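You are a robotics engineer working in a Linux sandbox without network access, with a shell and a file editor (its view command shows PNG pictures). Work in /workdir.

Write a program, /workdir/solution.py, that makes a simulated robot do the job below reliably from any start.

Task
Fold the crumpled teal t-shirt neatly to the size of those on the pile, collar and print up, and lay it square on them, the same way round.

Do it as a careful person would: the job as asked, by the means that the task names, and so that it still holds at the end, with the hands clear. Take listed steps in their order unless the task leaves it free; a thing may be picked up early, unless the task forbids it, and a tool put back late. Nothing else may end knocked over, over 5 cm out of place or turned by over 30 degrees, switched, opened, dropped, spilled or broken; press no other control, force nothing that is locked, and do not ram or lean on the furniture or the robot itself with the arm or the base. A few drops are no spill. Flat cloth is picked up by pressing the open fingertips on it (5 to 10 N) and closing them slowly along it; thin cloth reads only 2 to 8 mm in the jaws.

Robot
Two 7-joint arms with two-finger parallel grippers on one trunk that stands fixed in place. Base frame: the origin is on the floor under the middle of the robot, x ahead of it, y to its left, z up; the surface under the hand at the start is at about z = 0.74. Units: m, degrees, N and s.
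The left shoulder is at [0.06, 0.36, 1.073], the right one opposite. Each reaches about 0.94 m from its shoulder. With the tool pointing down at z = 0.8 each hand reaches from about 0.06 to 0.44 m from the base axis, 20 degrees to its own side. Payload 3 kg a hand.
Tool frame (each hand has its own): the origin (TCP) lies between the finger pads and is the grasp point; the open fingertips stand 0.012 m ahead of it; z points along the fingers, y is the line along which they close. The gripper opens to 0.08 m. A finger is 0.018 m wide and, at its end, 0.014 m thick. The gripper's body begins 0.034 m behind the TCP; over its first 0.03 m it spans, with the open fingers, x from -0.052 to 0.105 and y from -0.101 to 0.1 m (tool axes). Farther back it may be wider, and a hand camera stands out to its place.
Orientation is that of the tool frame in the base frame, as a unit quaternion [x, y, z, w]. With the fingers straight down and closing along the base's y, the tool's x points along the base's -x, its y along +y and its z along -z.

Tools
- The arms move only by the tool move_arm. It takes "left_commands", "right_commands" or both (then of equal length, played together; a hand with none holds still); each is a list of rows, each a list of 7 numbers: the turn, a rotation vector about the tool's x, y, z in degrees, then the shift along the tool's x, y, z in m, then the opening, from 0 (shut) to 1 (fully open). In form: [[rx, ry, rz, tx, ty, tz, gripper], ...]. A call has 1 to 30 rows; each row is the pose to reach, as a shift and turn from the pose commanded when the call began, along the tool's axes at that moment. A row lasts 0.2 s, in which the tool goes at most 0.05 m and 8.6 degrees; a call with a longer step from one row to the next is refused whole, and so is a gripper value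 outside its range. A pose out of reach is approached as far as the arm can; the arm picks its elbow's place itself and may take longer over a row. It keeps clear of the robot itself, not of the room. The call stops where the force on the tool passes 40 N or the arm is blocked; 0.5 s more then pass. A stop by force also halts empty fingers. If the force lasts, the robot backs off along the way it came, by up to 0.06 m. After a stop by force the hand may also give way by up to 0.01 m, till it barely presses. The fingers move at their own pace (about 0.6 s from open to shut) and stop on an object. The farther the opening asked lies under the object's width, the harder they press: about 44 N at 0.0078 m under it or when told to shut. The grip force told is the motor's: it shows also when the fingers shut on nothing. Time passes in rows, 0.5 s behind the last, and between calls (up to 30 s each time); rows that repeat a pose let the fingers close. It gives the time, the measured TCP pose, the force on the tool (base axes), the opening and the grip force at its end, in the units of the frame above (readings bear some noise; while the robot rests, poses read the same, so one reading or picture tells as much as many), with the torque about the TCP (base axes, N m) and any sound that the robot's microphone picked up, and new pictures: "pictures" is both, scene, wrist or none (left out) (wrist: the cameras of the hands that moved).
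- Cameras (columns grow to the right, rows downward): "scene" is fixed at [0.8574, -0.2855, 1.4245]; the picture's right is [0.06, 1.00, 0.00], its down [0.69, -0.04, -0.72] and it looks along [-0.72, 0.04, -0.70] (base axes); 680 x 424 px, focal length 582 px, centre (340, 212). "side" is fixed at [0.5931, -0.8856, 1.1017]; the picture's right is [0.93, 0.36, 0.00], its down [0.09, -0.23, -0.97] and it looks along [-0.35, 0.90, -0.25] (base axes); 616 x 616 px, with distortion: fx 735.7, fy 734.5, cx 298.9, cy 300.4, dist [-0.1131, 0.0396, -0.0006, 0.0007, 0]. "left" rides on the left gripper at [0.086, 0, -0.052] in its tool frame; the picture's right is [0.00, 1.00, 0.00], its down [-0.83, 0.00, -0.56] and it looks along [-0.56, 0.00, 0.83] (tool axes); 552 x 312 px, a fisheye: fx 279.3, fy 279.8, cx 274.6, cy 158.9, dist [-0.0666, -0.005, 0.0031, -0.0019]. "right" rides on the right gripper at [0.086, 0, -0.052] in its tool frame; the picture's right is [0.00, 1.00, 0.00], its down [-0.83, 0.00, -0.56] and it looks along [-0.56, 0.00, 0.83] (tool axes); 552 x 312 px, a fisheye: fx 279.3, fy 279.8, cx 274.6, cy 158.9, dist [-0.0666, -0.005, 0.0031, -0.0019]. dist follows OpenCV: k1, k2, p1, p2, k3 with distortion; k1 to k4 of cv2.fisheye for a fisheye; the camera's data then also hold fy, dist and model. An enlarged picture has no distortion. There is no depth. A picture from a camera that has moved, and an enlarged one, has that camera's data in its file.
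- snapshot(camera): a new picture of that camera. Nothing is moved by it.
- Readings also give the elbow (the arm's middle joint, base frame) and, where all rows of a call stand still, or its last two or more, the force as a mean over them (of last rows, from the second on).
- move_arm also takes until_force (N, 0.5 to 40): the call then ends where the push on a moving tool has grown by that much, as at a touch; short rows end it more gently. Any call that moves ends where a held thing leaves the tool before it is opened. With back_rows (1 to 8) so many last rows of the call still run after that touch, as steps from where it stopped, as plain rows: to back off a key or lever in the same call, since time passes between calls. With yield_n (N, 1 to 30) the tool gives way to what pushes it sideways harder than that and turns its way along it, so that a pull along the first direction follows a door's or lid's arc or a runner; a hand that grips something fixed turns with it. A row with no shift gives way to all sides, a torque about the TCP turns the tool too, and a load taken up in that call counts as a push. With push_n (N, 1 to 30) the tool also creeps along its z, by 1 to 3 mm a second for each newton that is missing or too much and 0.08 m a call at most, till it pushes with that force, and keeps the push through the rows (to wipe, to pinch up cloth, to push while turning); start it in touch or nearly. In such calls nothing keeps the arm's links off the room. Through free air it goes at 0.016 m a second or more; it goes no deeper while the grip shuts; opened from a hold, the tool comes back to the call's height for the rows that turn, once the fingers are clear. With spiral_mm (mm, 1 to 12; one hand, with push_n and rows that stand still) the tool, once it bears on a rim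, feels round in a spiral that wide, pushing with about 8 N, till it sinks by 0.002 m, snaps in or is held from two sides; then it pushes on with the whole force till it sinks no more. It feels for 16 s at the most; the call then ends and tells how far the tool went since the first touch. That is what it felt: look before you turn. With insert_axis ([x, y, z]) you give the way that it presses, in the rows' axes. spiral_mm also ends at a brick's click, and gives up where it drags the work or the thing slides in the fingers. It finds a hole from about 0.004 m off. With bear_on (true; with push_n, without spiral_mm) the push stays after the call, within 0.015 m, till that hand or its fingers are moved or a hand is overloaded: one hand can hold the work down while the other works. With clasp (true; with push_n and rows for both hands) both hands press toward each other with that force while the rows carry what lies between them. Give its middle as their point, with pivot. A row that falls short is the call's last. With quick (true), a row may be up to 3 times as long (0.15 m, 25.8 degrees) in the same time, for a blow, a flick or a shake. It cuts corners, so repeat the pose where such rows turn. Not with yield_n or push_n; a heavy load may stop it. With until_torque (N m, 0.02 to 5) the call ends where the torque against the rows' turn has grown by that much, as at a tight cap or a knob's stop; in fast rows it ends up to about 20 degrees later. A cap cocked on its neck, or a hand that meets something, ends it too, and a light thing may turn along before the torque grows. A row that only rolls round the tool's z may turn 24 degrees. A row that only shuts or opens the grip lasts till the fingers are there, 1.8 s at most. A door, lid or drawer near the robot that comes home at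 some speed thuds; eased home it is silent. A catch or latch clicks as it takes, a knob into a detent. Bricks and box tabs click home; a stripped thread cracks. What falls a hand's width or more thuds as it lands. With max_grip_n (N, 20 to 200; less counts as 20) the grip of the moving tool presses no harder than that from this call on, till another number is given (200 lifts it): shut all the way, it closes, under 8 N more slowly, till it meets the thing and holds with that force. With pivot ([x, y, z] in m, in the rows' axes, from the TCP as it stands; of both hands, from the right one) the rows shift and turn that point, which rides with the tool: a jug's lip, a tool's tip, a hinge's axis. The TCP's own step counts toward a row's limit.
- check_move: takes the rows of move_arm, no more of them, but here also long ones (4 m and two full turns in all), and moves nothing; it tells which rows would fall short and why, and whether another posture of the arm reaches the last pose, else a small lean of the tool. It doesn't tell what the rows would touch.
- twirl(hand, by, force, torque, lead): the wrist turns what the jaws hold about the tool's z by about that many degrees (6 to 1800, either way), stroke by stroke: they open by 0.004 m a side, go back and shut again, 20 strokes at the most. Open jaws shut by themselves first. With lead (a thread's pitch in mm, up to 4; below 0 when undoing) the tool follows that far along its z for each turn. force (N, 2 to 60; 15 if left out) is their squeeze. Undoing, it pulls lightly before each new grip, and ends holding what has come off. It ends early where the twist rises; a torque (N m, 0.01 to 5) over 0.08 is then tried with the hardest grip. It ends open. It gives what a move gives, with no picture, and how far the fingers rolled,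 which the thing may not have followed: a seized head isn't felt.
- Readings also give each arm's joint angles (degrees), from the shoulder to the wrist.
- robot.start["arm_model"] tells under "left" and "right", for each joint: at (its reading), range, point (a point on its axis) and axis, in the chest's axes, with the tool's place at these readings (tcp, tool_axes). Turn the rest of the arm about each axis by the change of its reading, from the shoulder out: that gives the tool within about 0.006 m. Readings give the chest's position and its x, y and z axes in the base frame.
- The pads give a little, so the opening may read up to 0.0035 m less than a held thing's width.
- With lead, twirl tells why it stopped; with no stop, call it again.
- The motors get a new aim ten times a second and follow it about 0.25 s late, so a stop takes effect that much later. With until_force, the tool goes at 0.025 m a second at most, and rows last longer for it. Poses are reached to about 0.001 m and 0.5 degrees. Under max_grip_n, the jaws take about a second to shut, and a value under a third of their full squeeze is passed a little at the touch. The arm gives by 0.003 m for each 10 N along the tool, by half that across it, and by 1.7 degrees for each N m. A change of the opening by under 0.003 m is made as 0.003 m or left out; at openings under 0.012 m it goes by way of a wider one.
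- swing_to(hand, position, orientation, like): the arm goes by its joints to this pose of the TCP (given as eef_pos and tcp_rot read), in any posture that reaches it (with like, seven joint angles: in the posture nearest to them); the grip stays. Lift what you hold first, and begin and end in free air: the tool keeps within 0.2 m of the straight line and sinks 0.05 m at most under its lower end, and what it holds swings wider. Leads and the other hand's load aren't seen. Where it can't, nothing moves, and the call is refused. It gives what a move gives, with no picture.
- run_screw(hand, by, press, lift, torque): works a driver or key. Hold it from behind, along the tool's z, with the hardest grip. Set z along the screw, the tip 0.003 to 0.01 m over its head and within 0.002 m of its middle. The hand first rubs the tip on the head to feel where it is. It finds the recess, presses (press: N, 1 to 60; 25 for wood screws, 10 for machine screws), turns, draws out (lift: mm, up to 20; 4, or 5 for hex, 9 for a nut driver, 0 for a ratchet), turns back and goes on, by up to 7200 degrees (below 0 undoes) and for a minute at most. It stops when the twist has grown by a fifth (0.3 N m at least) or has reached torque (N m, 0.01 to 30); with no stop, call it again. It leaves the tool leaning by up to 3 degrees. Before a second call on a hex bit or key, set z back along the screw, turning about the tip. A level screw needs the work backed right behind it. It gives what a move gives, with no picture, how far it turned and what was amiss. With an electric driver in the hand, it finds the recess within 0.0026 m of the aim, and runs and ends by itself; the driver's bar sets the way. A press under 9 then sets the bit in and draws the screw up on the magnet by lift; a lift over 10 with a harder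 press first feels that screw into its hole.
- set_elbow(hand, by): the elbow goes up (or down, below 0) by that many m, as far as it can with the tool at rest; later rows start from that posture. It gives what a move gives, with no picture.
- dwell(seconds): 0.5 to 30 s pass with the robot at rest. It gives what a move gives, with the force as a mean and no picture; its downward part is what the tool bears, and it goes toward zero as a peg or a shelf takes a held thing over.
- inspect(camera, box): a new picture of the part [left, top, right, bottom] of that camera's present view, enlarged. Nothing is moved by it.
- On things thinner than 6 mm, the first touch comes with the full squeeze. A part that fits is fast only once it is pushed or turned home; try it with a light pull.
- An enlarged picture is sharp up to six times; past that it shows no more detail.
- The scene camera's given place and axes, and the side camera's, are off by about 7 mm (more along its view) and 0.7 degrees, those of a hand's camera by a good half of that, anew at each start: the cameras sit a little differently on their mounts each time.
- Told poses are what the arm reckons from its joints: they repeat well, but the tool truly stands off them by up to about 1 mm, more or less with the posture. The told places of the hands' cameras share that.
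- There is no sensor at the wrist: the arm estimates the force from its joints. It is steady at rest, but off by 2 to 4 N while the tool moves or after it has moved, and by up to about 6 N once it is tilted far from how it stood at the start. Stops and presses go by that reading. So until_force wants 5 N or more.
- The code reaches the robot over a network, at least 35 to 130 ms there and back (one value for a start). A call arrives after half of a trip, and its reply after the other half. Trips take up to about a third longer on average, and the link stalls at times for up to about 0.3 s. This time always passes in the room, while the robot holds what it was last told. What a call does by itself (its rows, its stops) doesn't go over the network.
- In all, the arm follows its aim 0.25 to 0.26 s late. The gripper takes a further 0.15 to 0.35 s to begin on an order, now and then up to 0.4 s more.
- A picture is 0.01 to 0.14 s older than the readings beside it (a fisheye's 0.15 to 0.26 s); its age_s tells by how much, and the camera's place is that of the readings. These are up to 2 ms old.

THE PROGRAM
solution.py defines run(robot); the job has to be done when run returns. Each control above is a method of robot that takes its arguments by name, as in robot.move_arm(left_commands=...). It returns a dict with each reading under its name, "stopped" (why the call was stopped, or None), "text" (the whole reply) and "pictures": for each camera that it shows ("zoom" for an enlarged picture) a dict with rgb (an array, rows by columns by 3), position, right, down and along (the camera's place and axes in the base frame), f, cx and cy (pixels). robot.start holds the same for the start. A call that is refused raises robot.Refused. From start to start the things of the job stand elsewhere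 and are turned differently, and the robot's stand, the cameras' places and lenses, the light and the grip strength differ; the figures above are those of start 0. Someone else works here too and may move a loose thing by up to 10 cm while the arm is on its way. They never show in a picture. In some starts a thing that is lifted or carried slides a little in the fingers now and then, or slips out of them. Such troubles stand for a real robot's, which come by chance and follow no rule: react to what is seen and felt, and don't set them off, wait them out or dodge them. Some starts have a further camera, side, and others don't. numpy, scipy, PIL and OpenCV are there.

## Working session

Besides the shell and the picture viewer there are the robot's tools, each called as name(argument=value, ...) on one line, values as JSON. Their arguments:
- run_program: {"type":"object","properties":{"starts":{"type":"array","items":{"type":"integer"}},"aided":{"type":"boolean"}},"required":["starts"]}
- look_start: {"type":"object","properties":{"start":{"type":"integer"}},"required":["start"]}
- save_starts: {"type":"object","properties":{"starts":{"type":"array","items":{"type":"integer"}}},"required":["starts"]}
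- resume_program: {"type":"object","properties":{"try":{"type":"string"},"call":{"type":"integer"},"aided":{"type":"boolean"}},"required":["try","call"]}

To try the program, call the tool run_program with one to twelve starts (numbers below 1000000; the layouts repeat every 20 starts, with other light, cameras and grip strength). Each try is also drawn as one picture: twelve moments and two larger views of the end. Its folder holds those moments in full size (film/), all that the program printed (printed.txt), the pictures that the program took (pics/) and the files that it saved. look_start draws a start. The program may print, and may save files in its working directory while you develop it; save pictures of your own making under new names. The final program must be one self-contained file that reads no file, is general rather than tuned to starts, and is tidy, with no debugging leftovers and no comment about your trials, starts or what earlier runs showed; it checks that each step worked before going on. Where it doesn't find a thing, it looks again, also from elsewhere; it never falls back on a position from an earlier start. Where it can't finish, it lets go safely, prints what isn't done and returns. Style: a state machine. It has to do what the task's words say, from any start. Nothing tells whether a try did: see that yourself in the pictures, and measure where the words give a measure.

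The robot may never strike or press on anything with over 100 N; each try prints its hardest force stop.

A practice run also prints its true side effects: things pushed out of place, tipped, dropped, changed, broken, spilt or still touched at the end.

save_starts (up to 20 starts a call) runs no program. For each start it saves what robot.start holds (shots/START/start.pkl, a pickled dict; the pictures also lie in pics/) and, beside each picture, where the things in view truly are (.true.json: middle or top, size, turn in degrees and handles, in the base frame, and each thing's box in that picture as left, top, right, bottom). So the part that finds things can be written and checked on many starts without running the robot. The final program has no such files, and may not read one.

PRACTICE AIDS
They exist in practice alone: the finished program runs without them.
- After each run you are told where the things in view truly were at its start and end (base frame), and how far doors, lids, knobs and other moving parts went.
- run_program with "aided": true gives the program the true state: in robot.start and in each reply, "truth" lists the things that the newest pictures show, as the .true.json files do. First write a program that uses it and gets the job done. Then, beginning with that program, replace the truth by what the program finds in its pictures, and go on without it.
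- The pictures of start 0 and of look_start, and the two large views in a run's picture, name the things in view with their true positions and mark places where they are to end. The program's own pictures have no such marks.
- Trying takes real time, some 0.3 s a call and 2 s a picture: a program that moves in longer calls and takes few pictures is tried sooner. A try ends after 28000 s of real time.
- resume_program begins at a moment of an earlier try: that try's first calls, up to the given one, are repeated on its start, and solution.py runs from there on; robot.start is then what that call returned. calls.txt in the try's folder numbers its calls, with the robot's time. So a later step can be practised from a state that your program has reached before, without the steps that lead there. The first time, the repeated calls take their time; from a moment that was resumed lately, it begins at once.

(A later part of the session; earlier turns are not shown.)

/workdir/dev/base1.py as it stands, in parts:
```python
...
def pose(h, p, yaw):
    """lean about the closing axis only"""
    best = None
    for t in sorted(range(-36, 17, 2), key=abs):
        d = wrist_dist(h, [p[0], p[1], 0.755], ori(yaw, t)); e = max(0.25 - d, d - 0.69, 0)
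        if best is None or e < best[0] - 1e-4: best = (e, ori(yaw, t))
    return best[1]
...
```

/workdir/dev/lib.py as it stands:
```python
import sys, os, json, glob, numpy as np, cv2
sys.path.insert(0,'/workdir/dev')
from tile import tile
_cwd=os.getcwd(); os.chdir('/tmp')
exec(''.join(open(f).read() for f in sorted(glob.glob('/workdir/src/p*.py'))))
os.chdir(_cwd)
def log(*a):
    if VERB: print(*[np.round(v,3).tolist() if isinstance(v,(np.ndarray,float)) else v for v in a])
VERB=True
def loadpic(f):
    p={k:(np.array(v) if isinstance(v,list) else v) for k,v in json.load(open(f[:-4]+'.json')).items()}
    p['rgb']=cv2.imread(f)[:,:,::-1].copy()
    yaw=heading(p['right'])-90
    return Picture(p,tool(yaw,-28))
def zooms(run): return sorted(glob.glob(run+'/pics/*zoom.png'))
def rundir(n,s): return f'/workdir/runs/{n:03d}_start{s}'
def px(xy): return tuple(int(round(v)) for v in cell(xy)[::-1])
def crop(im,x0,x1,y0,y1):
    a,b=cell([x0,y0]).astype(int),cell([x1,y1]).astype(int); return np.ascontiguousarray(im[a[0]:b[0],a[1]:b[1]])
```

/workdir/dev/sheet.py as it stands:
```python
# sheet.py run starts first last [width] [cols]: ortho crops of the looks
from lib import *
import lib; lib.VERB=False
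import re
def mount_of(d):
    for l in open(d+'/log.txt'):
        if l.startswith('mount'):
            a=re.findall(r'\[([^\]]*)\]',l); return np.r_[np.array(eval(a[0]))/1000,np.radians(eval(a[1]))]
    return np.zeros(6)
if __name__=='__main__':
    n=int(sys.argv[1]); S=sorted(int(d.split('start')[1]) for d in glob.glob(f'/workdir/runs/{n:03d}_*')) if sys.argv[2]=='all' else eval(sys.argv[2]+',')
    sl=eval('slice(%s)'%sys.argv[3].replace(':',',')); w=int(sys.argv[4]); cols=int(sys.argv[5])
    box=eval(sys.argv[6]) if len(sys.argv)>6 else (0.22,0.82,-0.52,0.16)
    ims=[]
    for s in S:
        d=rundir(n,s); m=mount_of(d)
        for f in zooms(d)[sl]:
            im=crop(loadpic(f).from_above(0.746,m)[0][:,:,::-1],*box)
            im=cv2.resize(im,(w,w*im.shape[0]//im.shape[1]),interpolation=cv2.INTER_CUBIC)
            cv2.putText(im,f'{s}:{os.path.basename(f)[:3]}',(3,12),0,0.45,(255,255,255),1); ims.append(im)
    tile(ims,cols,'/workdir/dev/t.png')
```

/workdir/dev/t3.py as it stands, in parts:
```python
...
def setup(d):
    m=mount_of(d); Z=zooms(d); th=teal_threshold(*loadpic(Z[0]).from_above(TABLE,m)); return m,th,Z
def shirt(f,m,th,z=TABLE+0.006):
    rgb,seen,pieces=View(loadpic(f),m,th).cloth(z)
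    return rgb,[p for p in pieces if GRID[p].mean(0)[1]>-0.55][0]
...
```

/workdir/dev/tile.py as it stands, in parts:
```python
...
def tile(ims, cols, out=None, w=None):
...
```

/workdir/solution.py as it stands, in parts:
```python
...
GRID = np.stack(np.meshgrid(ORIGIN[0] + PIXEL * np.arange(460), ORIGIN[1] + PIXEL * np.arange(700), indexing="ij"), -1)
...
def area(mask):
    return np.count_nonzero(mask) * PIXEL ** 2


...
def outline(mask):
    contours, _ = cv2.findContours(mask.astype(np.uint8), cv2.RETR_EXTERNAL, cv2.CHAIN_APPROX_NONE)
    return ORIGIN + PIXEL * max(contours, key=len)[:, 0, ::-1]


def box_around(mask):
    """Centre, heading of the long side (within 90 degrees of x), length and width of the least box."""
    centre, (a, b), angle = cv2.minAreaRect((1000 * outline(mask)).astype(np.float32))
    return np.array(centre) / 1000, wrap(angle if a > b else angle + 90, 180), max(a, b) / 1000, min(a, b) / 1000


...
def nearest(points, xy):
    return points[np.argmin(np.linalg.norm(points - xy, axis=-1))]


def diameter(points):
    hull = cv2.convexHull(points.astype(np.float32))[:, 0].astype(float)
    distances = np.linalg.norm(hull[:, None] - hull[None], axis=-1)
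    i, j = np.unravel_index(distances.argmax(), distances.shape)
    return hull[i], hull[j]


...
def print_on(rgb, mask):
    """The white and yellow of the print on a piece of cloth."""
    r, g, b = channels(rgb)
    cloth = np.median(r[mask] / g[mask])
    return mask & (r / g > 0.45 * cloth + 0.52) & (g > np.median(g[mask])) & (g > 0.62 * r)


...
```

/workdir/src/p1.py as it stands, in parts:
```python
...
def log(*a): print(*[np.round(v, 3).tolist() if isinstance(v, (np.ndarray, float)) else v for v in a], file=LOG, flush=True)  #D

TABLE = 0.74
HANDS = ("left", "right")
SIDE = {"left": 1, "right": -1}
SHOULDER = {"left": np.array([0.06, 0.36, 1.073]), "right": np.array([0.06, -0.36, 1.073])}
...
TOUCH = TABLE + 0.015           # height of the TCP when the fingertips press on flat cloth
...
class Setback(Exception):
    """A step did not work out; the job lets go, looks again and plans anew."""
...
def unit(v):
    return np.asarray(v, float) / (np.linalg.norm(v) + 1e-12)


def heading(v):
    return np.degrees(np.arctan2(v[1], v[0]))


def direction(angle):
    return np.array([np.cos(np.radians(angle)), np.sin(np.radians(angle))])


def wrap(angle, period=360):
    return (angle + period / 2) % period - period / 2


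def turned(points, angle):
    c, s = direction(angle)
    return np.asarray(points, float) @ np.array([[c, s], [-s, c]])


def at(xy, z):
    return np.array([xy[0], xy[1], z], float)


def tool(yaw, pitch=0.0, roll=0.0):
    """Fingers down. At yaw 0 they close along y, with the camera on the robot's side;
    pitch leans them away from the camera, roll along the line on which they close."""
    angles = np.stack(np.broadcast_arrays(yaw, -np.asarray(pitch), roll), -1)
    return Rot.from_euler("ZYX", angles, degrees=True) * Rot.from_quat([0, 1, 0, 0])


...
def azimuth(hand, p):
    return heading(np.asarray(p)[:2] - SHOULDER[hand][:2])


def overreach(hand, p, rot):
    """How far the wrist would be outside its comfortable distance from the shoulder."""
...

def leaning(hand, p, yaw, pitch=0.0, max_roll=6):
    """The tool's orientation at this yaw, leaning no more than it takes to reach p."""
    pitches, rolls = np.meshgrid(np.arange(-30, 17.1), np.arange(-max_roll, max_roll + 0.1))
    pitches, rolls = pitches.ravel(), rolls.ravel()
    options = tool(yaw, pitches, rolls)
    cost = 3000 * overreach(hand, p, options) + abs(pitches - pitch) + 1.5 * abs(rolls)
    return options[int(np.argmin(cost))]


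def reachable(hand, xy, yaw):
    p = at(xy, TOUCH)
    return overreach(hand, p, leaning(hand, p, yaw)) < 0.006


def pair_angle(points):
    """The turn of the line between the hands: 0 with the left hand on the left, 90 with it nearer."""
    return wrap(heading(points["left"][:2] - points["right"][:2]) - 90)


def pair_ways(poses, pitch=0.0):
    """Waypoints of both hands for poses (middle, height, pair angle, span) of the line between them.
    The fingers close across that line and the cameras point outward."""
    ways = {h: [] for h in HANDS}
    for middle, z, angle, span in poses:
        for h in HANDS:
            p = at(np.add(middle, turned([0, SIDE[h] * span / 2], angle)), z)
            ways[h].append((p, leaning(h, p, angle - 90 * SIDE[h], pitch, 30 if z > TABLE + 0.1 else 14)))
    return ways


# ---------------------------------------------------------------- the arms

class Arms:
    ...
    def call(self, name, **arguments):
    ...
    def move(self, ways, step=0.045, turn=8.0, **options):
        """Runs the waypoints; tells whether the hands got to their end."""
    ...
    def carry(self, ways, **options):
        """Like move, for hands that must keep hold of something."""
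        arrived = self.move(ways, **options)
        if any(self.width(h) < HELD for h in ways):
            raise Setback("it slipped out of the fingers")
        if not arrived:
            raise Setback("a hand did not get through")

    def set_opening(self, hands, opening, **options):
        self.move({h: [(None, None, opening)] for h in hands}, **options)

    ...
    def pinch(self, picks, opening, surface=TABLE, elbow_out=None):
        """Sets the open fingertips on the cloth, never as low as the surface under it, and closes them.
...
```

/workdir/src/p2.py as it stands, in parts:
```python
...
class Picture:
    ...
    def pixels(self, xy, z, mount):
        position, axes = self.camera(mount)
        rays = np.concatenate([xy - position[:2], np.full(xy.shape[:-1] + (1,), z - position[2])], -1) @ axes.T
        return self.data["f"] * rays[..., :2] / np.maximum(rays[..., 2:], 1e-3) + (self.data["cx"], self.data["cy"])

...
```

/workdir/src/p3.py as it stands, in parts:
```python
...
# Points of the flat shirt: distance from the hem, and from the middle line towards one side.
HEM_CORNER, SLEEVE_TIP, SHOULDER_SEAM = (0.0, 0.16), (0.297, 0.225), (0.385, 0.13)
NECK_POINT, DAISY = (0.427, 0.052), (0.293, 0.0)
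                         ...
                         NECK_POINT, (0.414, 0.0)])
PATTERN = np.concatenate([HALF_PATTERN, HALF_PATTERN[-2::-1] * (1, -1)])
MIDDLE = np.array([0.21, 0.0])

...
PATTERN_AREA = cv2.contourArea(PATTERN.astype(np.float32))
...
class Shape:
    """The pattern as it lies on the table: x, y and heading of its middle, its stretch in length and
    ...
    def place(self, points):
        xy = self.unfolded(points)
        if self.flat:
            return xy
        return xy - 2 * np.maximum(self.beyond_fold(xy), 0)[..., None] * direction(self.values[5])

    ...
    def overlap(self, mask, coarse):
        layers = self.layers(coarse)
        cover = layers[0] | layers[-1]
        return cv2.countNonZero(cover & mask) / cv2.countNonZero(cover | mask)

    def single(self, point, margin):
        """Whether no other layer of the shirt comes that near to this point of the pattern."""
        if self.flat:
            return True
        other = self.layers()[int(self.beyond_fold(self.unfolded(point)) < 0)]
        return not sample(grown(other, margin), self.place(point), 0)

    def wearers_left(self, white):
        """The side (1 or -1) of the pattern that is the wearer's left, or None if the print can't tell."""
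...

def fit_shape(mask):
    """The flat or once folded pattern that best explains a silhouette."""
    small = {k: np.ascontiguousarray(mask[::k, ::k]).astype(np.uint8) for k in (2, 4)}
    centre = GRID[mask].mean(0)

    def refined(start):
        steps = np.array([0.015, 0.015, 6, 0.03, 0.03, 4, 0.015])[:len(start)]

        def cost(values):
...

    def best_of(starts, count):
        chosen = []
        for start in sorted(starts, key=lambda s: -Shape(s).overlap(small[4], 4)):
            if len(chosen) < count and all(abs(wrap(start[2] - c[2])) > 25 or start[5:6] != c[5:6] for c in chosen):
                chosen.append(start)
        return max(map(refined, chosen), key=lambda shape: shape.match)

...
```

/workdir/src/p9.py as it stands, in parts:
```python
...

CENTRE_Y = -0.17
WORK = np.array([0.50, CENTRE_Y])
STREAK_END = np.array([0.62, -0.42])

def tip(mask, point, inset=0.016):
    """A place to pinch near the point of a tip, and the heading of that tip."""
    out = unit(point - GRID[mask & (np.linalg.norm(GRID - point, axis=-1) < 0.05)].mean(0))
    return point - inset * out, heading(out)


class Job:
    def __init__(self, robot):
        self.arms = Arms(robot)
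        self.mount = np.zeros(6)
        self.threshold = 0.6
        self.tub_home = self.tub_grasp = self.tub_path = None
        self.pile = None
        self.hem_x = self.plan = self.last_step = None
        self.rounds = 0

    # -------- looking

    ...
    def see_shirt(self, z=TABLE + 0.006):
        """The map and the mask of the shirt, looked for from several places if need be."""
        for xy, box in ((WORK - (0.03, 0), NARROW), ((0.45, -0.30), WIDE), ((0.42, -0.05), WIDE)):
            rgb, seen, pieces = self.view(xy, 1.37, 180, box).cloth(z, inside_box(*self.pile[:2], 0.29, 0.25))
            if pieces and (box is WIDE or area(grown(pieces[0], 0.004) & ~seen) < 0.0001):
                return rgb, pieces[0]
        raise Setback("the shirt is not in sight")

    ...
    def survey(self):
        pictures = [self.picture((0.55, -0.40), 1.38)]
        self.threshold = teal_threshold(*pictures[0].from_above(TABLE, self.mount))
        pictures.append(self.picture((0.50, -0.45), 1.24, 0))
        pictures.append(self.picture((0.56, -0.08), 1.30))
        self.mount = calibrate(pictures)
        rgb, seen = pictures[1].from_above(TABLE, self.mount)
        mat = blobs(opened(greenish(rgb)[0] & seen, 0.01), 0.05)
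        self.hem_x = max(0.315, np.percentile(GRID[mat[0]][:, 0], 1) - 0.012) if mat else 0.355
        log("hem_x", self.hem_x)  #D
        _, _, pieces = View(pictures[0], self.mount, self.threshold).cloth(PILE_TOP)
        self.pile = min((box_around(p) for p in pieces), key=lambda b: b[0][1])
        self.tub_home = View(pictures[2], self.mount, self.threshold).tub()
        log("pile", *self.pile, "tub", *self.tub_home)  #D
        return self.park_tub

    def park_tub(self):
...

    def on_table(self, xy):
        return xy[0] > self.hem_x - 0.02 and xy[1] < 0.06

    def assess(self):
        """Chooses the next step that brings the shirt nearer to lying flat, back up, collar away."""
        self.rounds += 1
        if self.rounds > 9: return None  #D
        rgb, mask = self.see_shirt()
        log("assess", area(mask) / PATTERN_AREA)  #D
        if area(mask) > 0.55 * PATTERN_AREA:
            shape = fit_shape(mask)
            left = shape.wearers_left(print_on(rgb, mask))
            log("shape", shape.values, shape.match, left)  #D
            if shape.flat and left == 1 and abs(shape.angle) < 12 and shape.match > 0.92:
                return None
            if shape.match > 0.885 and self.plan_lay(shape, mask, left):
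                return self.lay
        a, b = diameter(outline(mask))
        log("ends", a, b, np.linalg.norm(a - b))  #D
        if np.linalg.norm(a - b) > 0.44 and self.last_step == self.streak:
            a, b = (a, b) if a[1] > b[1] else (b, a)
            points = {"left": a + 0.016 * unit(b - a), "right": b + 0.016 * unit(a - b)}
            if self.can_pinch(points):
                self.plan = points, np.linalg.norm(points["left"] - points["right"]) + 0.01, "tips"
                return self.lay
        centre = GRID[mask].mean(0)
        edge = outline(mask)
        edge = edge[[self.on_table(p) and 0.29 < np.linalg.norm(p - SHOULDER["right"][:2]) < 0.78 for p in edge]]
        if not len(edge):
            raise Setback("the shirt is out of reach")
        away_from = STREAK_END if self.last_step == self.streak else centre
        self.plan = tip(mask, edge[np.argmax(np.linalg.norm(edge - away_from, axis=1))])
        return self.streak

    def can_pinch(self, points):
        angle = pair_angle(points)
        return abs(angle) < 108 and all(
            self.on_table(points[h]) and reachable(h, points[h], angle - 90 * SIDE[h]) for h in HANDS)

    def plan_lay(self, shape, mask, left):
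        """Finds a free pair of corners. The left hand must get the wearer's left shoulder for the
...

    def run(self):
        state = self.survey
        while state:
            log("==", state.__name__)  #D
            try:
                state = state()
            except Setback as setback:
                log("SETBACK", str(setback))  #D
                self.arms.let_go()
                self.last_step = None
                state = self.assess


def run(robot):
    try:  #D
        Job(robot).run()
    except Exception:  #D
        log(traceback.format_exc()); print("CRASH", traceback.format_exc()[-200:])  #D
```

```bash
cd /workdir; for d in $(ls -d runs/023_* | sort -V); do echo "-- $d"; grep -E "^(lay|shape|SETB|Trace|   off)|stopped" $d/log.txt | cut -c1-130; done; python3 dev/t3.py 23 5:None 0.55
```

```text
-- runs/023_start0
lay tips [0.41, -0.038] [0.624, -0.42] 0.448
shape [0.61, -0.177, 353.771, 1.001, 0.993, -1.387, 0.064] 0.923 None
lay hem [0.426, -0.017] [0.4, -0.291] 0.292
shape [0.575, -0.173, 179.07, 1.014, 1.0] 0.956 -1
lay shoulders [0.406, -0.042] [0.402, -0.296] 0.258
shape [0.545, -0.173, -0.824, 0.968, 0.99] 0.954 1
-- runs/023_start2
lay tips [0.495, -0.023] [0.627, -0.437] 0.444
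shape [0.608, -0.203, 143.928, 1.001, 1.023, -8.858, 0.094] 0.921 1
lay sideways [0.552, -0.004] [0.387, -0.207] 0.266
   off left [0.318, -0.245, 1.18] [59.7, 16.2, 7.2, 83.4, -2.3, 80.5, 23.2]
SETBACK a hand did not get through
lay tips [0.384, -0.107] [0.64, -0.449] 0.438
lay tips [0.442, -0.003] [0.624, -0.413] 0.459
-- runs/023_start3
lay tips [0.435, -0.003] [0.625, -0.417] 0.467
shape [0.582, -0.204, 1.259, 1.001, 1.004, 0.632, 0.089] 0.95 None
lay hem [0.402, -0.082] [0.386, -0.35] 0.292
shape [0.57, -0.135, 175.324, 0.938, 0.991] 0.944 -1
lay shoulders [0.423, 0.001] [0.404, -0.245] 0.251
shape [0.542, -0.17, 0.813, 0.968, 0.969] 0.94 1
-- runs/023_start6
lay tips [0.452, -0.027] [0.626, -0.419] 0.439
shape [0.595, -0.165, 212.962, 0.978, 0.982, -3.302, 0.066] 0.906 -1
lay shoulders [0.389, -0.153] [0.526, -0.354] 0.248
shape [0.574, -0.169, 354.89, 0.998, 0.986] 0.96 1
-- runs/023_start8
lay tips [0.483, 0.029] [0.617, -0.417] 0.475
shape [0.589, -0.189, 215.118, 0.957, 0.97, -3.174, 0.075] 0.926 1
lay sideways [0.386, -0.181] [0.53, -0.38] 0.25
   off left [0.324, -0.25, 1.18] [36.3, 22.2, 36.1, 83.6, -12.7, 78.5, 30.9]
   off right [0.516, -0.41, 1.18] [-3.7, -18.2, -2.0, 127.7, -0.7, 70.3, -143.8]
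SETBACK a hand did not get through
lay tips [0.455, -0.046] [0.649, -0.462] 0.468
shape [0.613, -0.184, 218.89, 0.993, 1.014, 1.827, 0.062] 0.896 None
lay shoulders [0.401, -0.188] [0.564, -0.38] 0.256
shape [0.543, -0.174, 355.635, 0.98, 0.974] 0.949 -1
lay sideways [0.714, -0.067] [0.704, -0.314] 0.25
   off left [0.324, -0.25, 1.18] [60.0, 19.1, 5.1, 80.0, -1.6, 80.8, 21.5]
SETBACK a hand did not get through
-- runs/023_start9
lay tips [0.402, -0.052] [0.624, -0.42] 0.44
shape [0.593, -0.18, 355.588, 0.975, 0.99, 1.442, 0.07] 0.924 None
lay hem [0.413, -0.025] [0.391, -0.297] 0.292
shape [0.564, -0.163, 179.812, 1.009, 0.995] 0.943 -1
lay shoulders [0.396, -0.036] [0.388, -0.288] 0.256
shape [0.541, -0.165, -0.205, 0.97, 0.975] 0.948 1
-- runs/023_start12
lay tips [0.363, -0.041] [0.617, -0.417] 0.463
shape [0.592, -0.184, -2.334, 1.008, 0.995, -0.689, 0.079] 0.965 None
lay hem [0.411, -0.046] [0.387, -0.313] 0.292
shape [0.566, -0.154, 177.544, 0.916, 1.006] 0.941 1
lay sideways [0.417, -0.02] [0.407, -0.274] 0.258
   off left [0.366, 0.001, 0.763] [62.1, 15.0, 0.6, 109.4, -0.2, 55.5, 38.7]
   off right [0.624, -0.021, 0.763] [108.3, -64.3, -83.0, 123.2, -64.5, 81.7, -106.0]
SETBACK a hand did not get through
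lay tips [0.466, -0.053] [0.622, -0.475] 0.46
shape [0.622, -0.195, 222.858, 0.983, 0.97, -3.157, 0.036] 0.877 None
lay tips [0.533, -0.004] [0.631, -0.482] 0.498
shape [0.705, -0.184, 39.98, 0.992, 1.039, 0.99, -0.049] 0.938 None
lay shoulders [0.558, 0.02] [0.395, -0.186] 0.266
-- runs/023_start13
lay tips [0.365, -0.049] [0.605, -0.419] 0.451
shape [0.602, -0.177, -1.852, 0.999, 1.005, -0.21, 0.073] 0.959 None
lay hem [0.409, -0.03] [0.405, -0.31] 0.292
shape [0.572, -0.164, 179.278, 1.009, 0.997] 0.959 1
lay sideways [0.404, -0.036] [0.398, -0.288] 0.256
   off left [0.322, -0.248, 1.18] [39.8, 11.5, 25.4, 100.5, -5.3, 68.8, 14.4]
   off right [0.518, -0.412, 1.18] [-41.4, -25.0, 32.4, 132.4, 14.1, 69.3, -147.9]
SETBACK a hand did not get through
lay tips [0.406, -0.068] [0.636, -0.448] 0.454
lay tips [0.46, 0.027] [0.624, -0.411] 0.478
-- runs/023_start14
lay tips [0.485, 0.037] [0.625, -0.417] 0.485
shape [0.604, -0.183, 217.299, 1.004, 1.035, -0.507, 0.064] 0.925 None
lay shoulders [0.387, -0.184] [0.55, -0.386] 0.263
shape [0.558, -0.169, 358.803, 0.909, 0.984] 0.924 -1
lay sideways [0.711, -0.05] [0.707, -0.296] 0.25
   off left [0.324, -0.25, 1.18] [62.2, 19.2, 2.5, 79.6, -0.7, 81.3, 21.8]
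SETBACK a hand did not get through
lay tips [0.415, -0.113] [0.649, -0.465] 0.432
shape [0.627, -0.189, 223.656, 0.977, 0.964, 2.793, 0.051] 0.86 None
lay tips [0.495, -0.031] [0.651, -0.459] 0.465
shape [0.593, -0.194, 138.293, 0.994, 1.021, 0.512, 0.07] 0.922 1
lay sideways [0.557, 0.012] [0.379, -0.178] 0.265
-- runs/023_start16
lay tips [0.49, 0.033] [0.616, -0.419] 0.478
shape [0.593, -0.184, 215.559, 0.978, 0.983, -1.934, 0.07] 0.921 1
lay sideways [0.385, -0.179] [0.532, -0.376] 0.251
   off left [0.324, -0.249, 1.18] [64.2, 18.3, 1.4, 86.6, -0.7, 75.1, 23.5]
   off right [0.516, -0.411, 1.18] [-6.8, -17.8, 0.7, 127.2, 0.4, 70.4, -144.6]
SETBACK a hand did not get through
lay tips [0.399, -0.115] [0.629, -0.471] 0.433
shape [0.617, -0.203, 221.587, 0.974, 0.964, 0.543, 0.05] 0.894 None
lay shoulders [0.41, -0.224] [0.577, -0.396] 0.244
shape [0.542, -0.182, -2.9, 0.944, 0.956] 0.935 1
-- runs/023_start18
lay tips [0.485, 0.031] [0.619, -0.413] 0.473
shape [0.593, -0.183, 214.576, 0.987, 0.978, -4.651, 0.07] 0.927 1
lay sideways [0.383, -0.175] [0.528, -0.376] 0.253
   off left [0.323, -0.249, 1.18] [64.5, 18.1, 1.2, 84.7, -0.2, 77.3, 23.5]
   off right [0.517, -0.411, 1.18] [-5.6, -18.2, -0.1, 127.8, -0.3, 70.1, -144.1]
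SETBACK a hand did not get through
lay tips [0.44, -0.081] [0.608, -0.469] 0.433
lay tips [0.457, -0.073] [0.627, -0.451] 0.426
lay tips [0.506, -0.053] [0.662, -0.477] 0.462
-- runs/023_start19
lay tips [0.365, -0.053] [0.623, -0.413] 0.453
shape [0.595, -0.179, -0.396, 1.015, 0.997, -1.353, 0.078] 0.97 None
lay hem [0.396, -0.036] [0.394, -0.314] 0.292
shape [0.562, -0.171, 179.349, 0.962, 1.013] 0.955 1
lay sideways [0.402, -0.04] [0.398, -0.296] 0.26
   off left [0.32, -0.246, 1.18] [39.7, 11.8, 25.8, 100.1, -5.3, 69.3, 15.0]
   off right [0.52, -0.414, 1.18] [-42.1, -24.6, 32.9, 131.9, 13.7, 69.6, -147.8]
SETBACK a hand did not get through
SETBACK the fingers closed on nothing
lay tips [0.415, -0.014] [0.607, -0.41] 0.449
lay tips [0.444, 0.007] [0.616, -0.413] 0.464
0.10421943664550781 0.13797699710536016
```

View /workdir/dev/t.png

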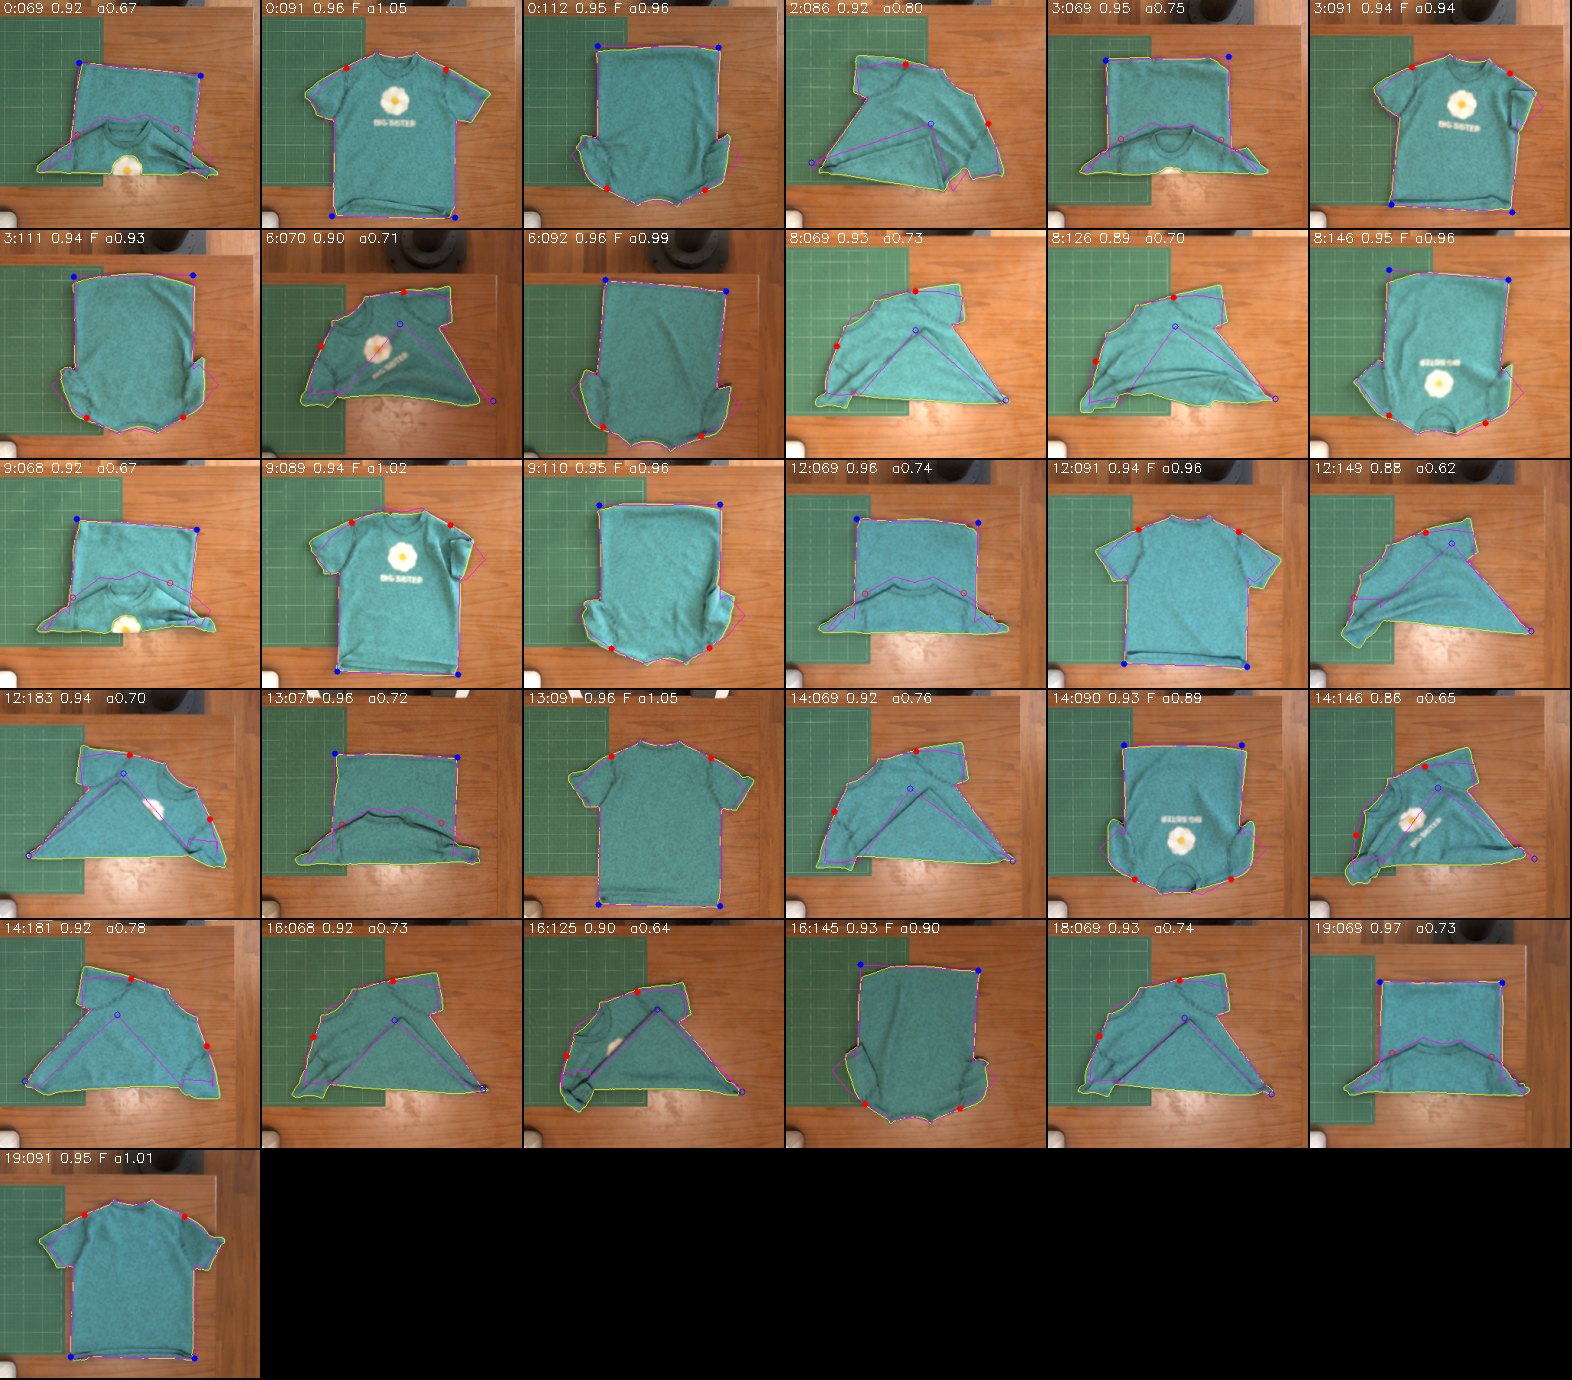

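```bash
cd /workdir; cat > dev/t4.py <<'E'
from t3 import *
ims=[]; C=[]
for s,n in ((0,'091'),(12,'091'),(13,'091')):
    m,th,Z=setup(rundir(23,s)); f=[z for z in Z if n+'_zoom' in z][0]; rgb,mask=shirt(f,m,th); S=fit_shape(mask)
    P=loadpic(f); g=np.stack(np.meshgrid(np.arange(0.45,-0.03,-0.001),np.arange(0.26,-0.26,-0.001),indexing='ij'),-1)
    xy=S.centre+turned(g-MIDDLE,S.angle); uv=P.pixels(xy,0.745,m).astype(np.float32)
    im=cv2.remap(P.data['rgb'][:,:,::-1],uv[...,0],uv[...,1],cv2.INTER_CUBIC).copy()
    for v in np.arange(0,0.46,0.05):
        for u in np.arange(-0.25,0.26,0.05): cv2.drawMarker(im,(int(round((0.26-u)*1000)),int(round((0.45-v)*1000))),(0,255,255),0,3)
    cv2.polylines(im,[np.round(np.c_[(0.26-PATTERN[:,1])*1000,(0.45-PATTERN[:,0])*1000]).astype(np.int32)],True,(255,0,255),1)
    ims.append(im)
tile(ims,3,'dev/t.png')
E
python3 dev/t4.py
```

```text
(no output)
```

View /workdir/dev/t.png

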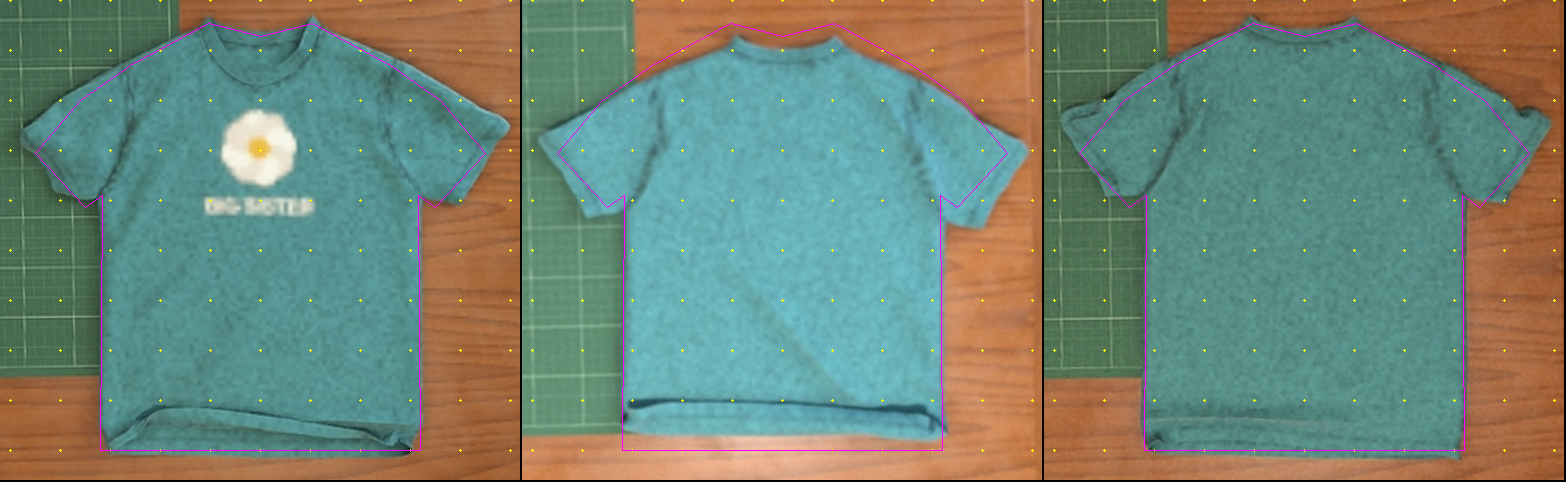

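```bash
cd /workdir; python3 - <<'E'
s=open('src/p3.py').read()
i=s.index('HEM_CORNER, SLEEVE_TIP'); j=s.index('PATTERN = np.concatenate')
s=s[:i]+'''HEM_CORNER, SLEEVE_TIP, SHOULDER_SEAM = (0.0, 0.16), (0.33, 0.243), (0.392, 0.126)
NECK_POINT, DAISY = (0.438, 0.052), (0.308, 0.0)
HALF_PATTERN = np.array([HEM_CORNER, (0.258, 0.159), (0.252, 0.197), SLEEVE_TIP, (0.364, 0.185), SHOULDER_SEAM,
                         (0.424, 0.066), NECK_POINT, (0.426, 0.0)])
'''+s[j:]
s=s.replace('MIDDLE = np.array([0.21, 0.0])','MIDDLE = np.array([0.22, 0.0])')
i=s.index('def fit_shape(mask):'); j=s.index('    def best_of(')
s=s[:i]+'''def coarse_mask(mask, coarse):
    return np.ascontiguousarray(mask[::coarse, ::coarse]).astype(np.uint8)


def refine_shape(mask, start):
    """The shape near the given one that covers the silhouette best."""
    small = coarse_mask(mask, 2)
    steps = np.array([0.015, 0.015, 6, 0.03, 0.03, 4, 0.015])[:len(start)]

    def cost(values):
        return -Shape(values).overlap(small, 2) + 1.5 * np.sum((values[3:5] - 1) ** 2)

    best = np.array(start, float)
    for size in (1.0, 0.5):
        best = optimize.minimize(cost, best, method="Nelder-Mead", options={
            "initial_simplex": np.vstack([best, best + size * np.diag(steps)]), "maxfev": 220}).x
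    shape = Shape(best)
    shape.match = -cost(best)
    return shape


def fit_shape(mask):
    """The flat or once folded pattern that best explains a silhouette."""
    small = coarse_mask(mask, 4)
    centre = GRID[mask].mean(0)

'''+s[j:]
s=s.replace('overlap(small[4], 4)','overlap(small, 4)').replace('max(map(refined, chosen), key','max((refine_shape(mask, start) for start in chosen), key')
s=s.replace('''    def single(self''','''    def corner(self, edge, point, outward, inset):
        """A place just inside the silhouette's corner at that point of the pattern, and its outward heading."""
        expected = self.place(point)
        out = unit(self.place(point + 0.001 * np.asarray(outward)) - expected)
        distance = np.linalg.norm(edge - expected, axis=1)
        near = edge[distance < max(0.045, distance.min() + 0.025)]
        reach = near @ out
        return near[reach > reach.max() - 0.003].mean(0) - inset * out, heading(out)

    def single(self''')
open('src/p3.py','w').write(s)

s=open('src/p1.py').read()
i=s.index('def pair_ways('); j=s.index('# ---------------------------------------------------------------- the arms')
s=s[:i]+'''def pair_yaw(hand, angle, splay=0.0):
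    """At splay 0 the fingers close across the line between the hands and the cameras point outward;
    splay turns both cameras towards the robot."""
    return angle - SIDE[hand] * (90 - splay)


def pair_ways(poses):
    """Waypoints of both hands for poses (middle, height, pair angle, span, splay) of the line between them."""
    ways = {h: [] for h in HANDS}
    for middle, z, angle, span, splay in poses:
        for h in HANDS:
            p = at(np.add(middle, turned([0, SIDE[h] * span / 2], angle)), z)
            lean = np.interp(z - TABLE, (0.02, 0.15), (14, 40))
            ways[h].append((p, leaning(h, p, pair_yaw(h, angle, splay), 0, max(17, lean), lean)))
    return ways


def tilted(rot, towards, angle):
    """The orientation with the fingers leaning by that angle more towards a level direction."""
    return Rot.from_rotvec(np.radians(angle) * np.array([towards[1], -towards[0], 0])) * rot


'''+s[j:]
s=s.replace('def leaning(hand, p, yaw, pitch=0.0, max_roll=6):','def leaning(hand, p, yaw, pitch=0.0, max_pitch=17, max_roll=6):')
s=s.replace('np.meshgrid(np.arange(-30, 17.1), np.arange(-max_roll, max_roll + 0.1))','np.meshgrid(np.arange(-30, max_pitch + 0.1), np.linspace(-max_roll, max_roll, 25))')
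s=s.replace('cost = 3000 * overreach(hand, p, options) + abs(pitches - pitch) + 1.5 * abs(rolls)','cost = 3000 * overreach(hand, p, options) + np.hypot(pitches - pitch, 1.3 * rolls)')
s=s.replace('yaw)) < 0.006','yaw)) < 0.015')
open('src/p1.py','w').write(s)

s=open('src/p9.py').read()
s=s.replace("CENTRE_Y = -0.17","CENTRE_Y = -0.185")
s=s.replace("max(0.315, np.percentile(GRID[mat[0]][:, 0], 1) - 0.012) if mat else 0.355","max(0.315, np.percentile(GRID[mat[0]][:, 0], 1) - 0.024) if mat else 0.345")
i=s.index('    def on_table(self'); j=s.index('    def run(self):')
s=s[:i]+'''    def on_table(self, xy):
        return xy[0] > self.hem_x - 0.02 and xy[1] < 0.075

    def assess(self):
        """Chooses the next step that brings the shirt nearer to lying flat, back up, collar away."""
        self.rounds += 1
        if self.rounds > 11: return None  #D
        rgb, mask = self.see_shirt()
        edge = outline(mask)
        log("assess", area(mask) / PATTERN_AREA)  #D
        if area(mask) > 0.55 * PATTERN_AREA:
            shape = fit_shape(mask)
            left = shape.wearers_left(print_on(rgb, mask))
            log("shape", shape.values, shape.match, left)  #D
            if shape.flat and left == 1 and self.ready_to_fold(shape, edge):
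                self.shape, self.edge = shape, edge
                return self.fold_left
            state = shape.match > 0.885 and self.plan_lay(shape, edge, left)
            if state:
                return state
        a, b = diameter(edge)
        log("ends", a, b, np.linalg.norm(a - b))  #D
        if np.linalg.norm(a - b) > 0.44 and self.last_step == self.streak:
            a, b = (a, b) if a[1] > b[1] else (b, a)
            points = {"left": a + 0.016 * unit(b - a), "right": b + 0.016 * unit(a - b)}
            if self.can_pinch(points):
                self.plan = "tips", points, 0.0, np.linalg.norm(points["left"] - points["right"]) + 0.01
                return self.lay
        edge = edge[[self.can_streak(p) for p in edge]]
        if not len(edge):
            raise Setback("the shirt is out of reach")
        away_from = STREAK_END if self.last_step == self.streak else GRID[mask].mean(0)
        self.plan = tip(mask, edge[np.argmax(np.linalg.norm(edge - away_from, axis=1))])
        return self.streak

    def ready_to_fold(self, shape, edge):
        sleeves = [shape.corner(edge, np.multiply(SLEEVE_TIP, (1, s)), (0.2, s), 0)[0] for s in (1, -1)]
        log("ready", shape.place((0, 0)), np.linalg.norm(sleeves[0] - sleeves[1]))  #D
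        return (self.last_step == "hem" and abs(shape.angle) < 8 and shape.match > 0.92
                and np.all(abs(shape.place((0, 0)) - (self.hem_x, CENTRE_Y)) < 0.04))

    def can_streak(self, xy):
        return self.on_table(xy) and 0.27 < np.linalg.norm(xy - SHOULDER["right"][:2]) < 0.79

    def can_pinch(self, points, splay=0.0):
        angle = pair_angle(points)
        return abs(angle) < 75 and all(
            self.on_table(points[h]) and reachable(h, points[h], pair_yaw(h, angle, splay)) for h in HANDS)

    def plan_lay(self, shape, edge, left):
        """Finds a free pair of corners. The back comes up with the collar away only if the left hand gets
        the wearer's left side; where it would not, the right hand draws the shirt out by the wearer's right."""
        for kind, corner in (("hem", HEM_CORNER), ("shoulders", SHOULDER_SEAM)):
            sides = {side: np.multiply(corner, (1, side)) for side in (1, -1)}
            if not all(shape.single(point, 0.02) for point in sides.values()):
                continue
            if kind == "hem":
                places = {s: shape.corner(edge, point, (-1, s), HEM_INSET)[0] for s, point in sides.items()}
            else:
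                places = {s: nearest(edge, shape.place(point)) + shape.place(point - (0.008, 0.004 * s))
                          - shape.place(point) for s, point in sides.items()}
            side = 1 if places[1][1] > places[-1][1] else -1
            if left == -side:
                for point, outward in ((SLEEVE_TIP, (0.25, 1)), (HEM_CORNER, (-1, 1))):
                    point, outward = np.multiply(point, (1, side)), np.multiply(outward, (1, side))
                    self.plan = shape.corner(edge, point, outward, 0.016)
                    if shape.single(point, 0.01) and self.can_streak(self.plan[0]):
                        return self.streak
            points = {"left": places[side], "right": places[-side]}
            apart = np.linalg.norm(places[1] - places[-1])
            if kind == "hem":
                body = turned(shape.place(sides[1] + (0.02, 0)) - shape.place(sides[1]), -pair_angle(points))
                splay, span = self.splay * np.sign(body[0]), 2 * HEM_CORNER[1] - 1.41 * HEM_INSET
            else:
                splay, span = 0.0, 2 * SHOULDER_SEAM[1] - 0.008
            if self.can_pinch(points, splay):
                self.plan = kind, points, splay, np.clip(apart, span - 0.02, span + 0.015) + 0.004
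                return self.lay
        return None

    def streak(self):
        """Lets the shirt hang from one tip and draws it out along the table."""
        arms = self.arms
        xy, out = self.plan
        log("streak", xy, out)  #D
        yaw = azimuth("right", xy) + 45 + wrap(out - azimuth("right", xy) - 45, 180)
        arms.pinch({"right": (xy, leaning("right", at(xy, TOUCH), yaw))}, 0.6)
        arms.carry({"right": [(at(xy, TABLE + 0.12),), (at((xy + (0.36, 0.07)) / 2, 1.10), tool(90)),
                              (np.array([0.36, 0.07, 1.29]), tool(118))]})
        arms.carry({"right": [(at(STREAK_END, TOUCH + 0.012),)]})
        arms.set_opening(["right"], 0.6)
        self.last_step = self.streak
        return self.assess

    def lay(self):
        """Lets the shirt hang from both hands and draws it over the table as they come down."""
        arms = self.arms
        kind, points, splay, span = self.plan
        log("lay", kind, points["left"], points["right"], splay, span)  #D
        self.last_step = kind
        angle = pair_angle(points)
        middle, apart = (points["left"] + points["right"]) / 2, np.linalg.norm(points["left"] - points["right"])
        arms.pinch({h: (points[h], leaning(h, at(points[h], TOUCH), pair_yaw(h, angle, splay))) for h in HANDS},
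                   0.5 if kind == "shoulders" else 0.55)
        low = TOUCH + 0.008
        (x, z), *down = {
            "tips": [(0.36, 1.15), (0.35, 1.05), (0.69, low)],
            "shoulders": [(0.34, 1.18), (0.32, 1.12), (0.715, 0.79), (0.74, low)],
            "hem": [(0.70, 1.22), (0.78, 1.20), (0.79, 1.165), (self.hem_x + 0.06, 0.795), (self.hem_x + 0.025, low)],
        }[kind]
        start = np.array([*middle, TABLE + 0.1, angle, min(apart, span), splay])
        hang = np.array([x, CENTRE_Y, z, 0, span, abs(splay)])
        arms.carry(pair_ways([(pose[:2], *pose[2:]) for pose in np.linspace(start, hang, 4)]))
        arms.call("dwell", seconds=0.5)
        arms.carry(pair_ways([((x, CENTRE_Y), z, 0, span, abs(splay)) for x, z in down]))
        arms.set_opening(HANDS, 0.45)
        return self.assess

    def fold_side(self, shape, edge, side, line, over):
        """Turns one side over a line that far from the middle, by its sleeve and its hem corner."""
        arms = self.arms
        out = side * direction(shape.angle + 90)
        sleeve, sleeve_out = shape.corner(edge, np.multiply(SLEEVE_TIP, (1, side)), (0.2, side), 0.018)
        hem, hem_out = shape.corner(edge, np.multiply(HEM_CORNER, (1, side)), (-1, side), HEM_INSET)
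        if self.variant % 2:
            yaws = {"left": shape.angle - 45 * side, "right": shape.angle + 90}
        else:
            yaws = {"left": shape.angle, "right": shape.angle + 180}
            hem = hem + 0.008 * out
        points = {"left": hem, "right": sleeve}
        log("fold", side, hem, sleeve)  #D
        picks = {h: (points[h], leaning(h, at(points[h], TOUCH), yaws[h])) for h in HANDS}
        arms.pinch(picks, 0.5, elbow_out={"right": 45})
        ways, comb = {h: [] for h in HANDS}, {}
        for h, (xy, rot) in picks.items():
            radius = (xy - shape.centre) @ out - line - 0.005
            for f in np.linspace(0, 1, 13)[1:]:
                z = TOUCH + f * over + 0.75 * radius * np.sin(np.pi * f)
                ways[h].append((at(xy - out * radius * (1 - np.cos(np.pi * f)), z), tilted(rot, out, 15 * f)))
            comb[h] = [(ways[h][-1][0] + at(-0.02 * out, 0.004),), (ways[h][-1][0] + at(-0.035 * out, 0.05),)]
        arms.carry(ways)
        arms.set_opening(HANDS, 0.35)
        arms.move(comb)

    def fold_left(self):
        self.fold_side(self.shape, self.edge, 1, self.half_width, 0.013)
        return self.fold_right

    def fold_right(self):
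        rgb, mask = self.see_shirt()
        edge = outline(mask)
        shape = refine_shape(mask, [*self.shape.values, self.shape.angle + 90, self.half_width])
        log("shape", shape.values, shape.match)  #D
        self.fold_side(shape, edge, -1, self.half_width, 0.02)
        return self.fold_half

    def fold_half(self):
        arms = self.arms
        rgb, mask = self.see_shirt(TABLE + 0.01)
        centre, angle, length, width = box_around(mask)
        log("strip", centre, angle, length, width)  #D
        local = turned(outline(mask) - centre, -angle)
        along = direction(angle)
        picks = {}
        for h in HANDS:
            across = SIDE[h] * (width / 2 - 0.018)
            xy = centre + turned([local[abs(local[:, 1] - across) < 0.004, 0].max() - 0.002, across], angle)
            picks[h] = xy, leaning(h, at(xy, TOUCH), pair_yaw(h, angle), 14)
        log("half", picks["left"][0], picks["right"][0], float(overreach("left", at(picks["left"][0], TOUCH), picks["left"][1])))  #D
        arms.pinch(picks, 0.55)

        def way(*steps):
            return {h: [(at(xy + shift * along, z), tilted(tool(pair_yaw(h, angle), 14), along, tilt))
                        for shift, z, tilt in steps] for h, (xy, _) in picks.items()}

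        arms.carry(way((0.0, 0.85, 8), (-0.02, 0.94, 8)))
        arms.carry(way((-0.11, 0.92, 10), (-0.20, 0.86, 20), (-0.28, 0.81, 25), (-0.318, 0.785, 25)), step=0.03)
        arms.set_opening(HANDS, 0.35)
        arms.move(way((-0.345, 0.79, 25), (-0.37, 0.86, 10)))
        return self.turn

    def turn(self):
        rgb, mask = self.see_shirt(TABLE + 0.025)
        log("packet", *box_around(mask))  #D
        return None

'''+s[j:]
s=s.replace("        self.rounds = 0\n","        self.rounds = 0\n        self.half_width = 0.09\n")
s=s.replace("STREAK_END = np","HEM_INSET = 0.02\nSTREAK_END = np")
s=s.replace("        return self.park_tub\n","""        self.variant = int(abs(self.mount[1]) * 1e7) % 4; self.splay = 45.0 if self.variant < 3 else 1.0; log("variant", self.variant)  #D
        return self.park_tub
""")
open('src/p9.py','w').write(s)
E
cat src/p*.py > solution.py; python3 - <<'E'
import sys; sys.path.insert(0,'/workdir/dev')
from t3 import *
for s,n in ((0,'069'),(2,'086'),(6,'070'),(6,'092'),(8,'146'),(16,'068'),(14,'069'),(12,'183')):
    m,th,Z=setup(rundir(23,s)); rgb,mask=shirt([z for z in Z if n+'_zoom' in z][0],m,th); S=fit_shape(mask); l=S.wearers_left(print_on(rgb,mask))
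    J=Job.__new__(Job); J.hem_x=0.315; J.splay=45; J.plan=None; r=J.plan_lay(S,outline(mask),l); print(s,round(S.match,2),l,r and r.__name__,J.plan)
W=pair_ways([((x,-0.185),z,0,0.296,45) for x,z in [(0.70, 1.22), (0.78, 1.20), (0.79, 1.165), (0.375, 0.795), (0.34, 0.763)]])
for h in HANDS: print([(round(float(overreach(h,p,r)),3),np.round((r*tool(0).inv()).as_euler('ZYX',degrees=True)).tolist()) for p,r in W[h]])
E
```

```text
0 0.91 None lay ('hem', {'left': array([ 0.43073399, -0.01694397]), 'right': array([ 0.40269013, -0.29094868])}, np.float64(45.0), np.float64(0.27943609028185723))
2 0.94 1 streak (array([0.66881614, 0.03149331]), np.float64(67.26364819634199))
6 0.91 -1 lay ('shoulders', {'left': array([ 0.39077641, -0.16249731]), 'right': array([ 0.53810923, -0.35810078])}, 0.0, np.float64(0.248882984007658))
6 0.94 1 lay ('hem', {'left': array([ 0.39531983, -0.01046689]), 'right': array([ 0.36853945, -0.2907664 ])}, np.float64(45.0), np.float64(0.285575931707435))
8 0.93 -1 streak (array([ 0.68164134, -0.01950722]), np.float64(72.0533801458265))
16 0.93 1 streak (array([ 0.37234473, -0.07551212]), np.float64(140.4928868478035))
14 0.94 1 streak (array([ 0.37152798, -0.07234127]), np.float64(142.36600082746207))
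12 0.95 None lay ('shoulders', {'left': array([0.55366257, 0.0178249 ]), 'right': array([ 0.39677166, -0.17981787])}, 0.0, np.float64(0.2563438593760798))
[(0.0, [-45.0, -18.0, -0.0]), (0.0, [-45.0, -33.0, 3.0]), (0.0, [-45.0, -31.0, 7.0]), (0.0, [-45.0, 0.0, 0.0]), (0.0, [-45.0, 0.0, 0.0])]
[(0.0, [45.0, 0.0, 0.0]), (0.0, [45.0, -8.0, -3.0]), (0.0, [45.0, -6.0, -3.0]), (0.0, [45.0, 6.0, 4.0]), (0.0, [45.0, 13.0, 6.0])]
```

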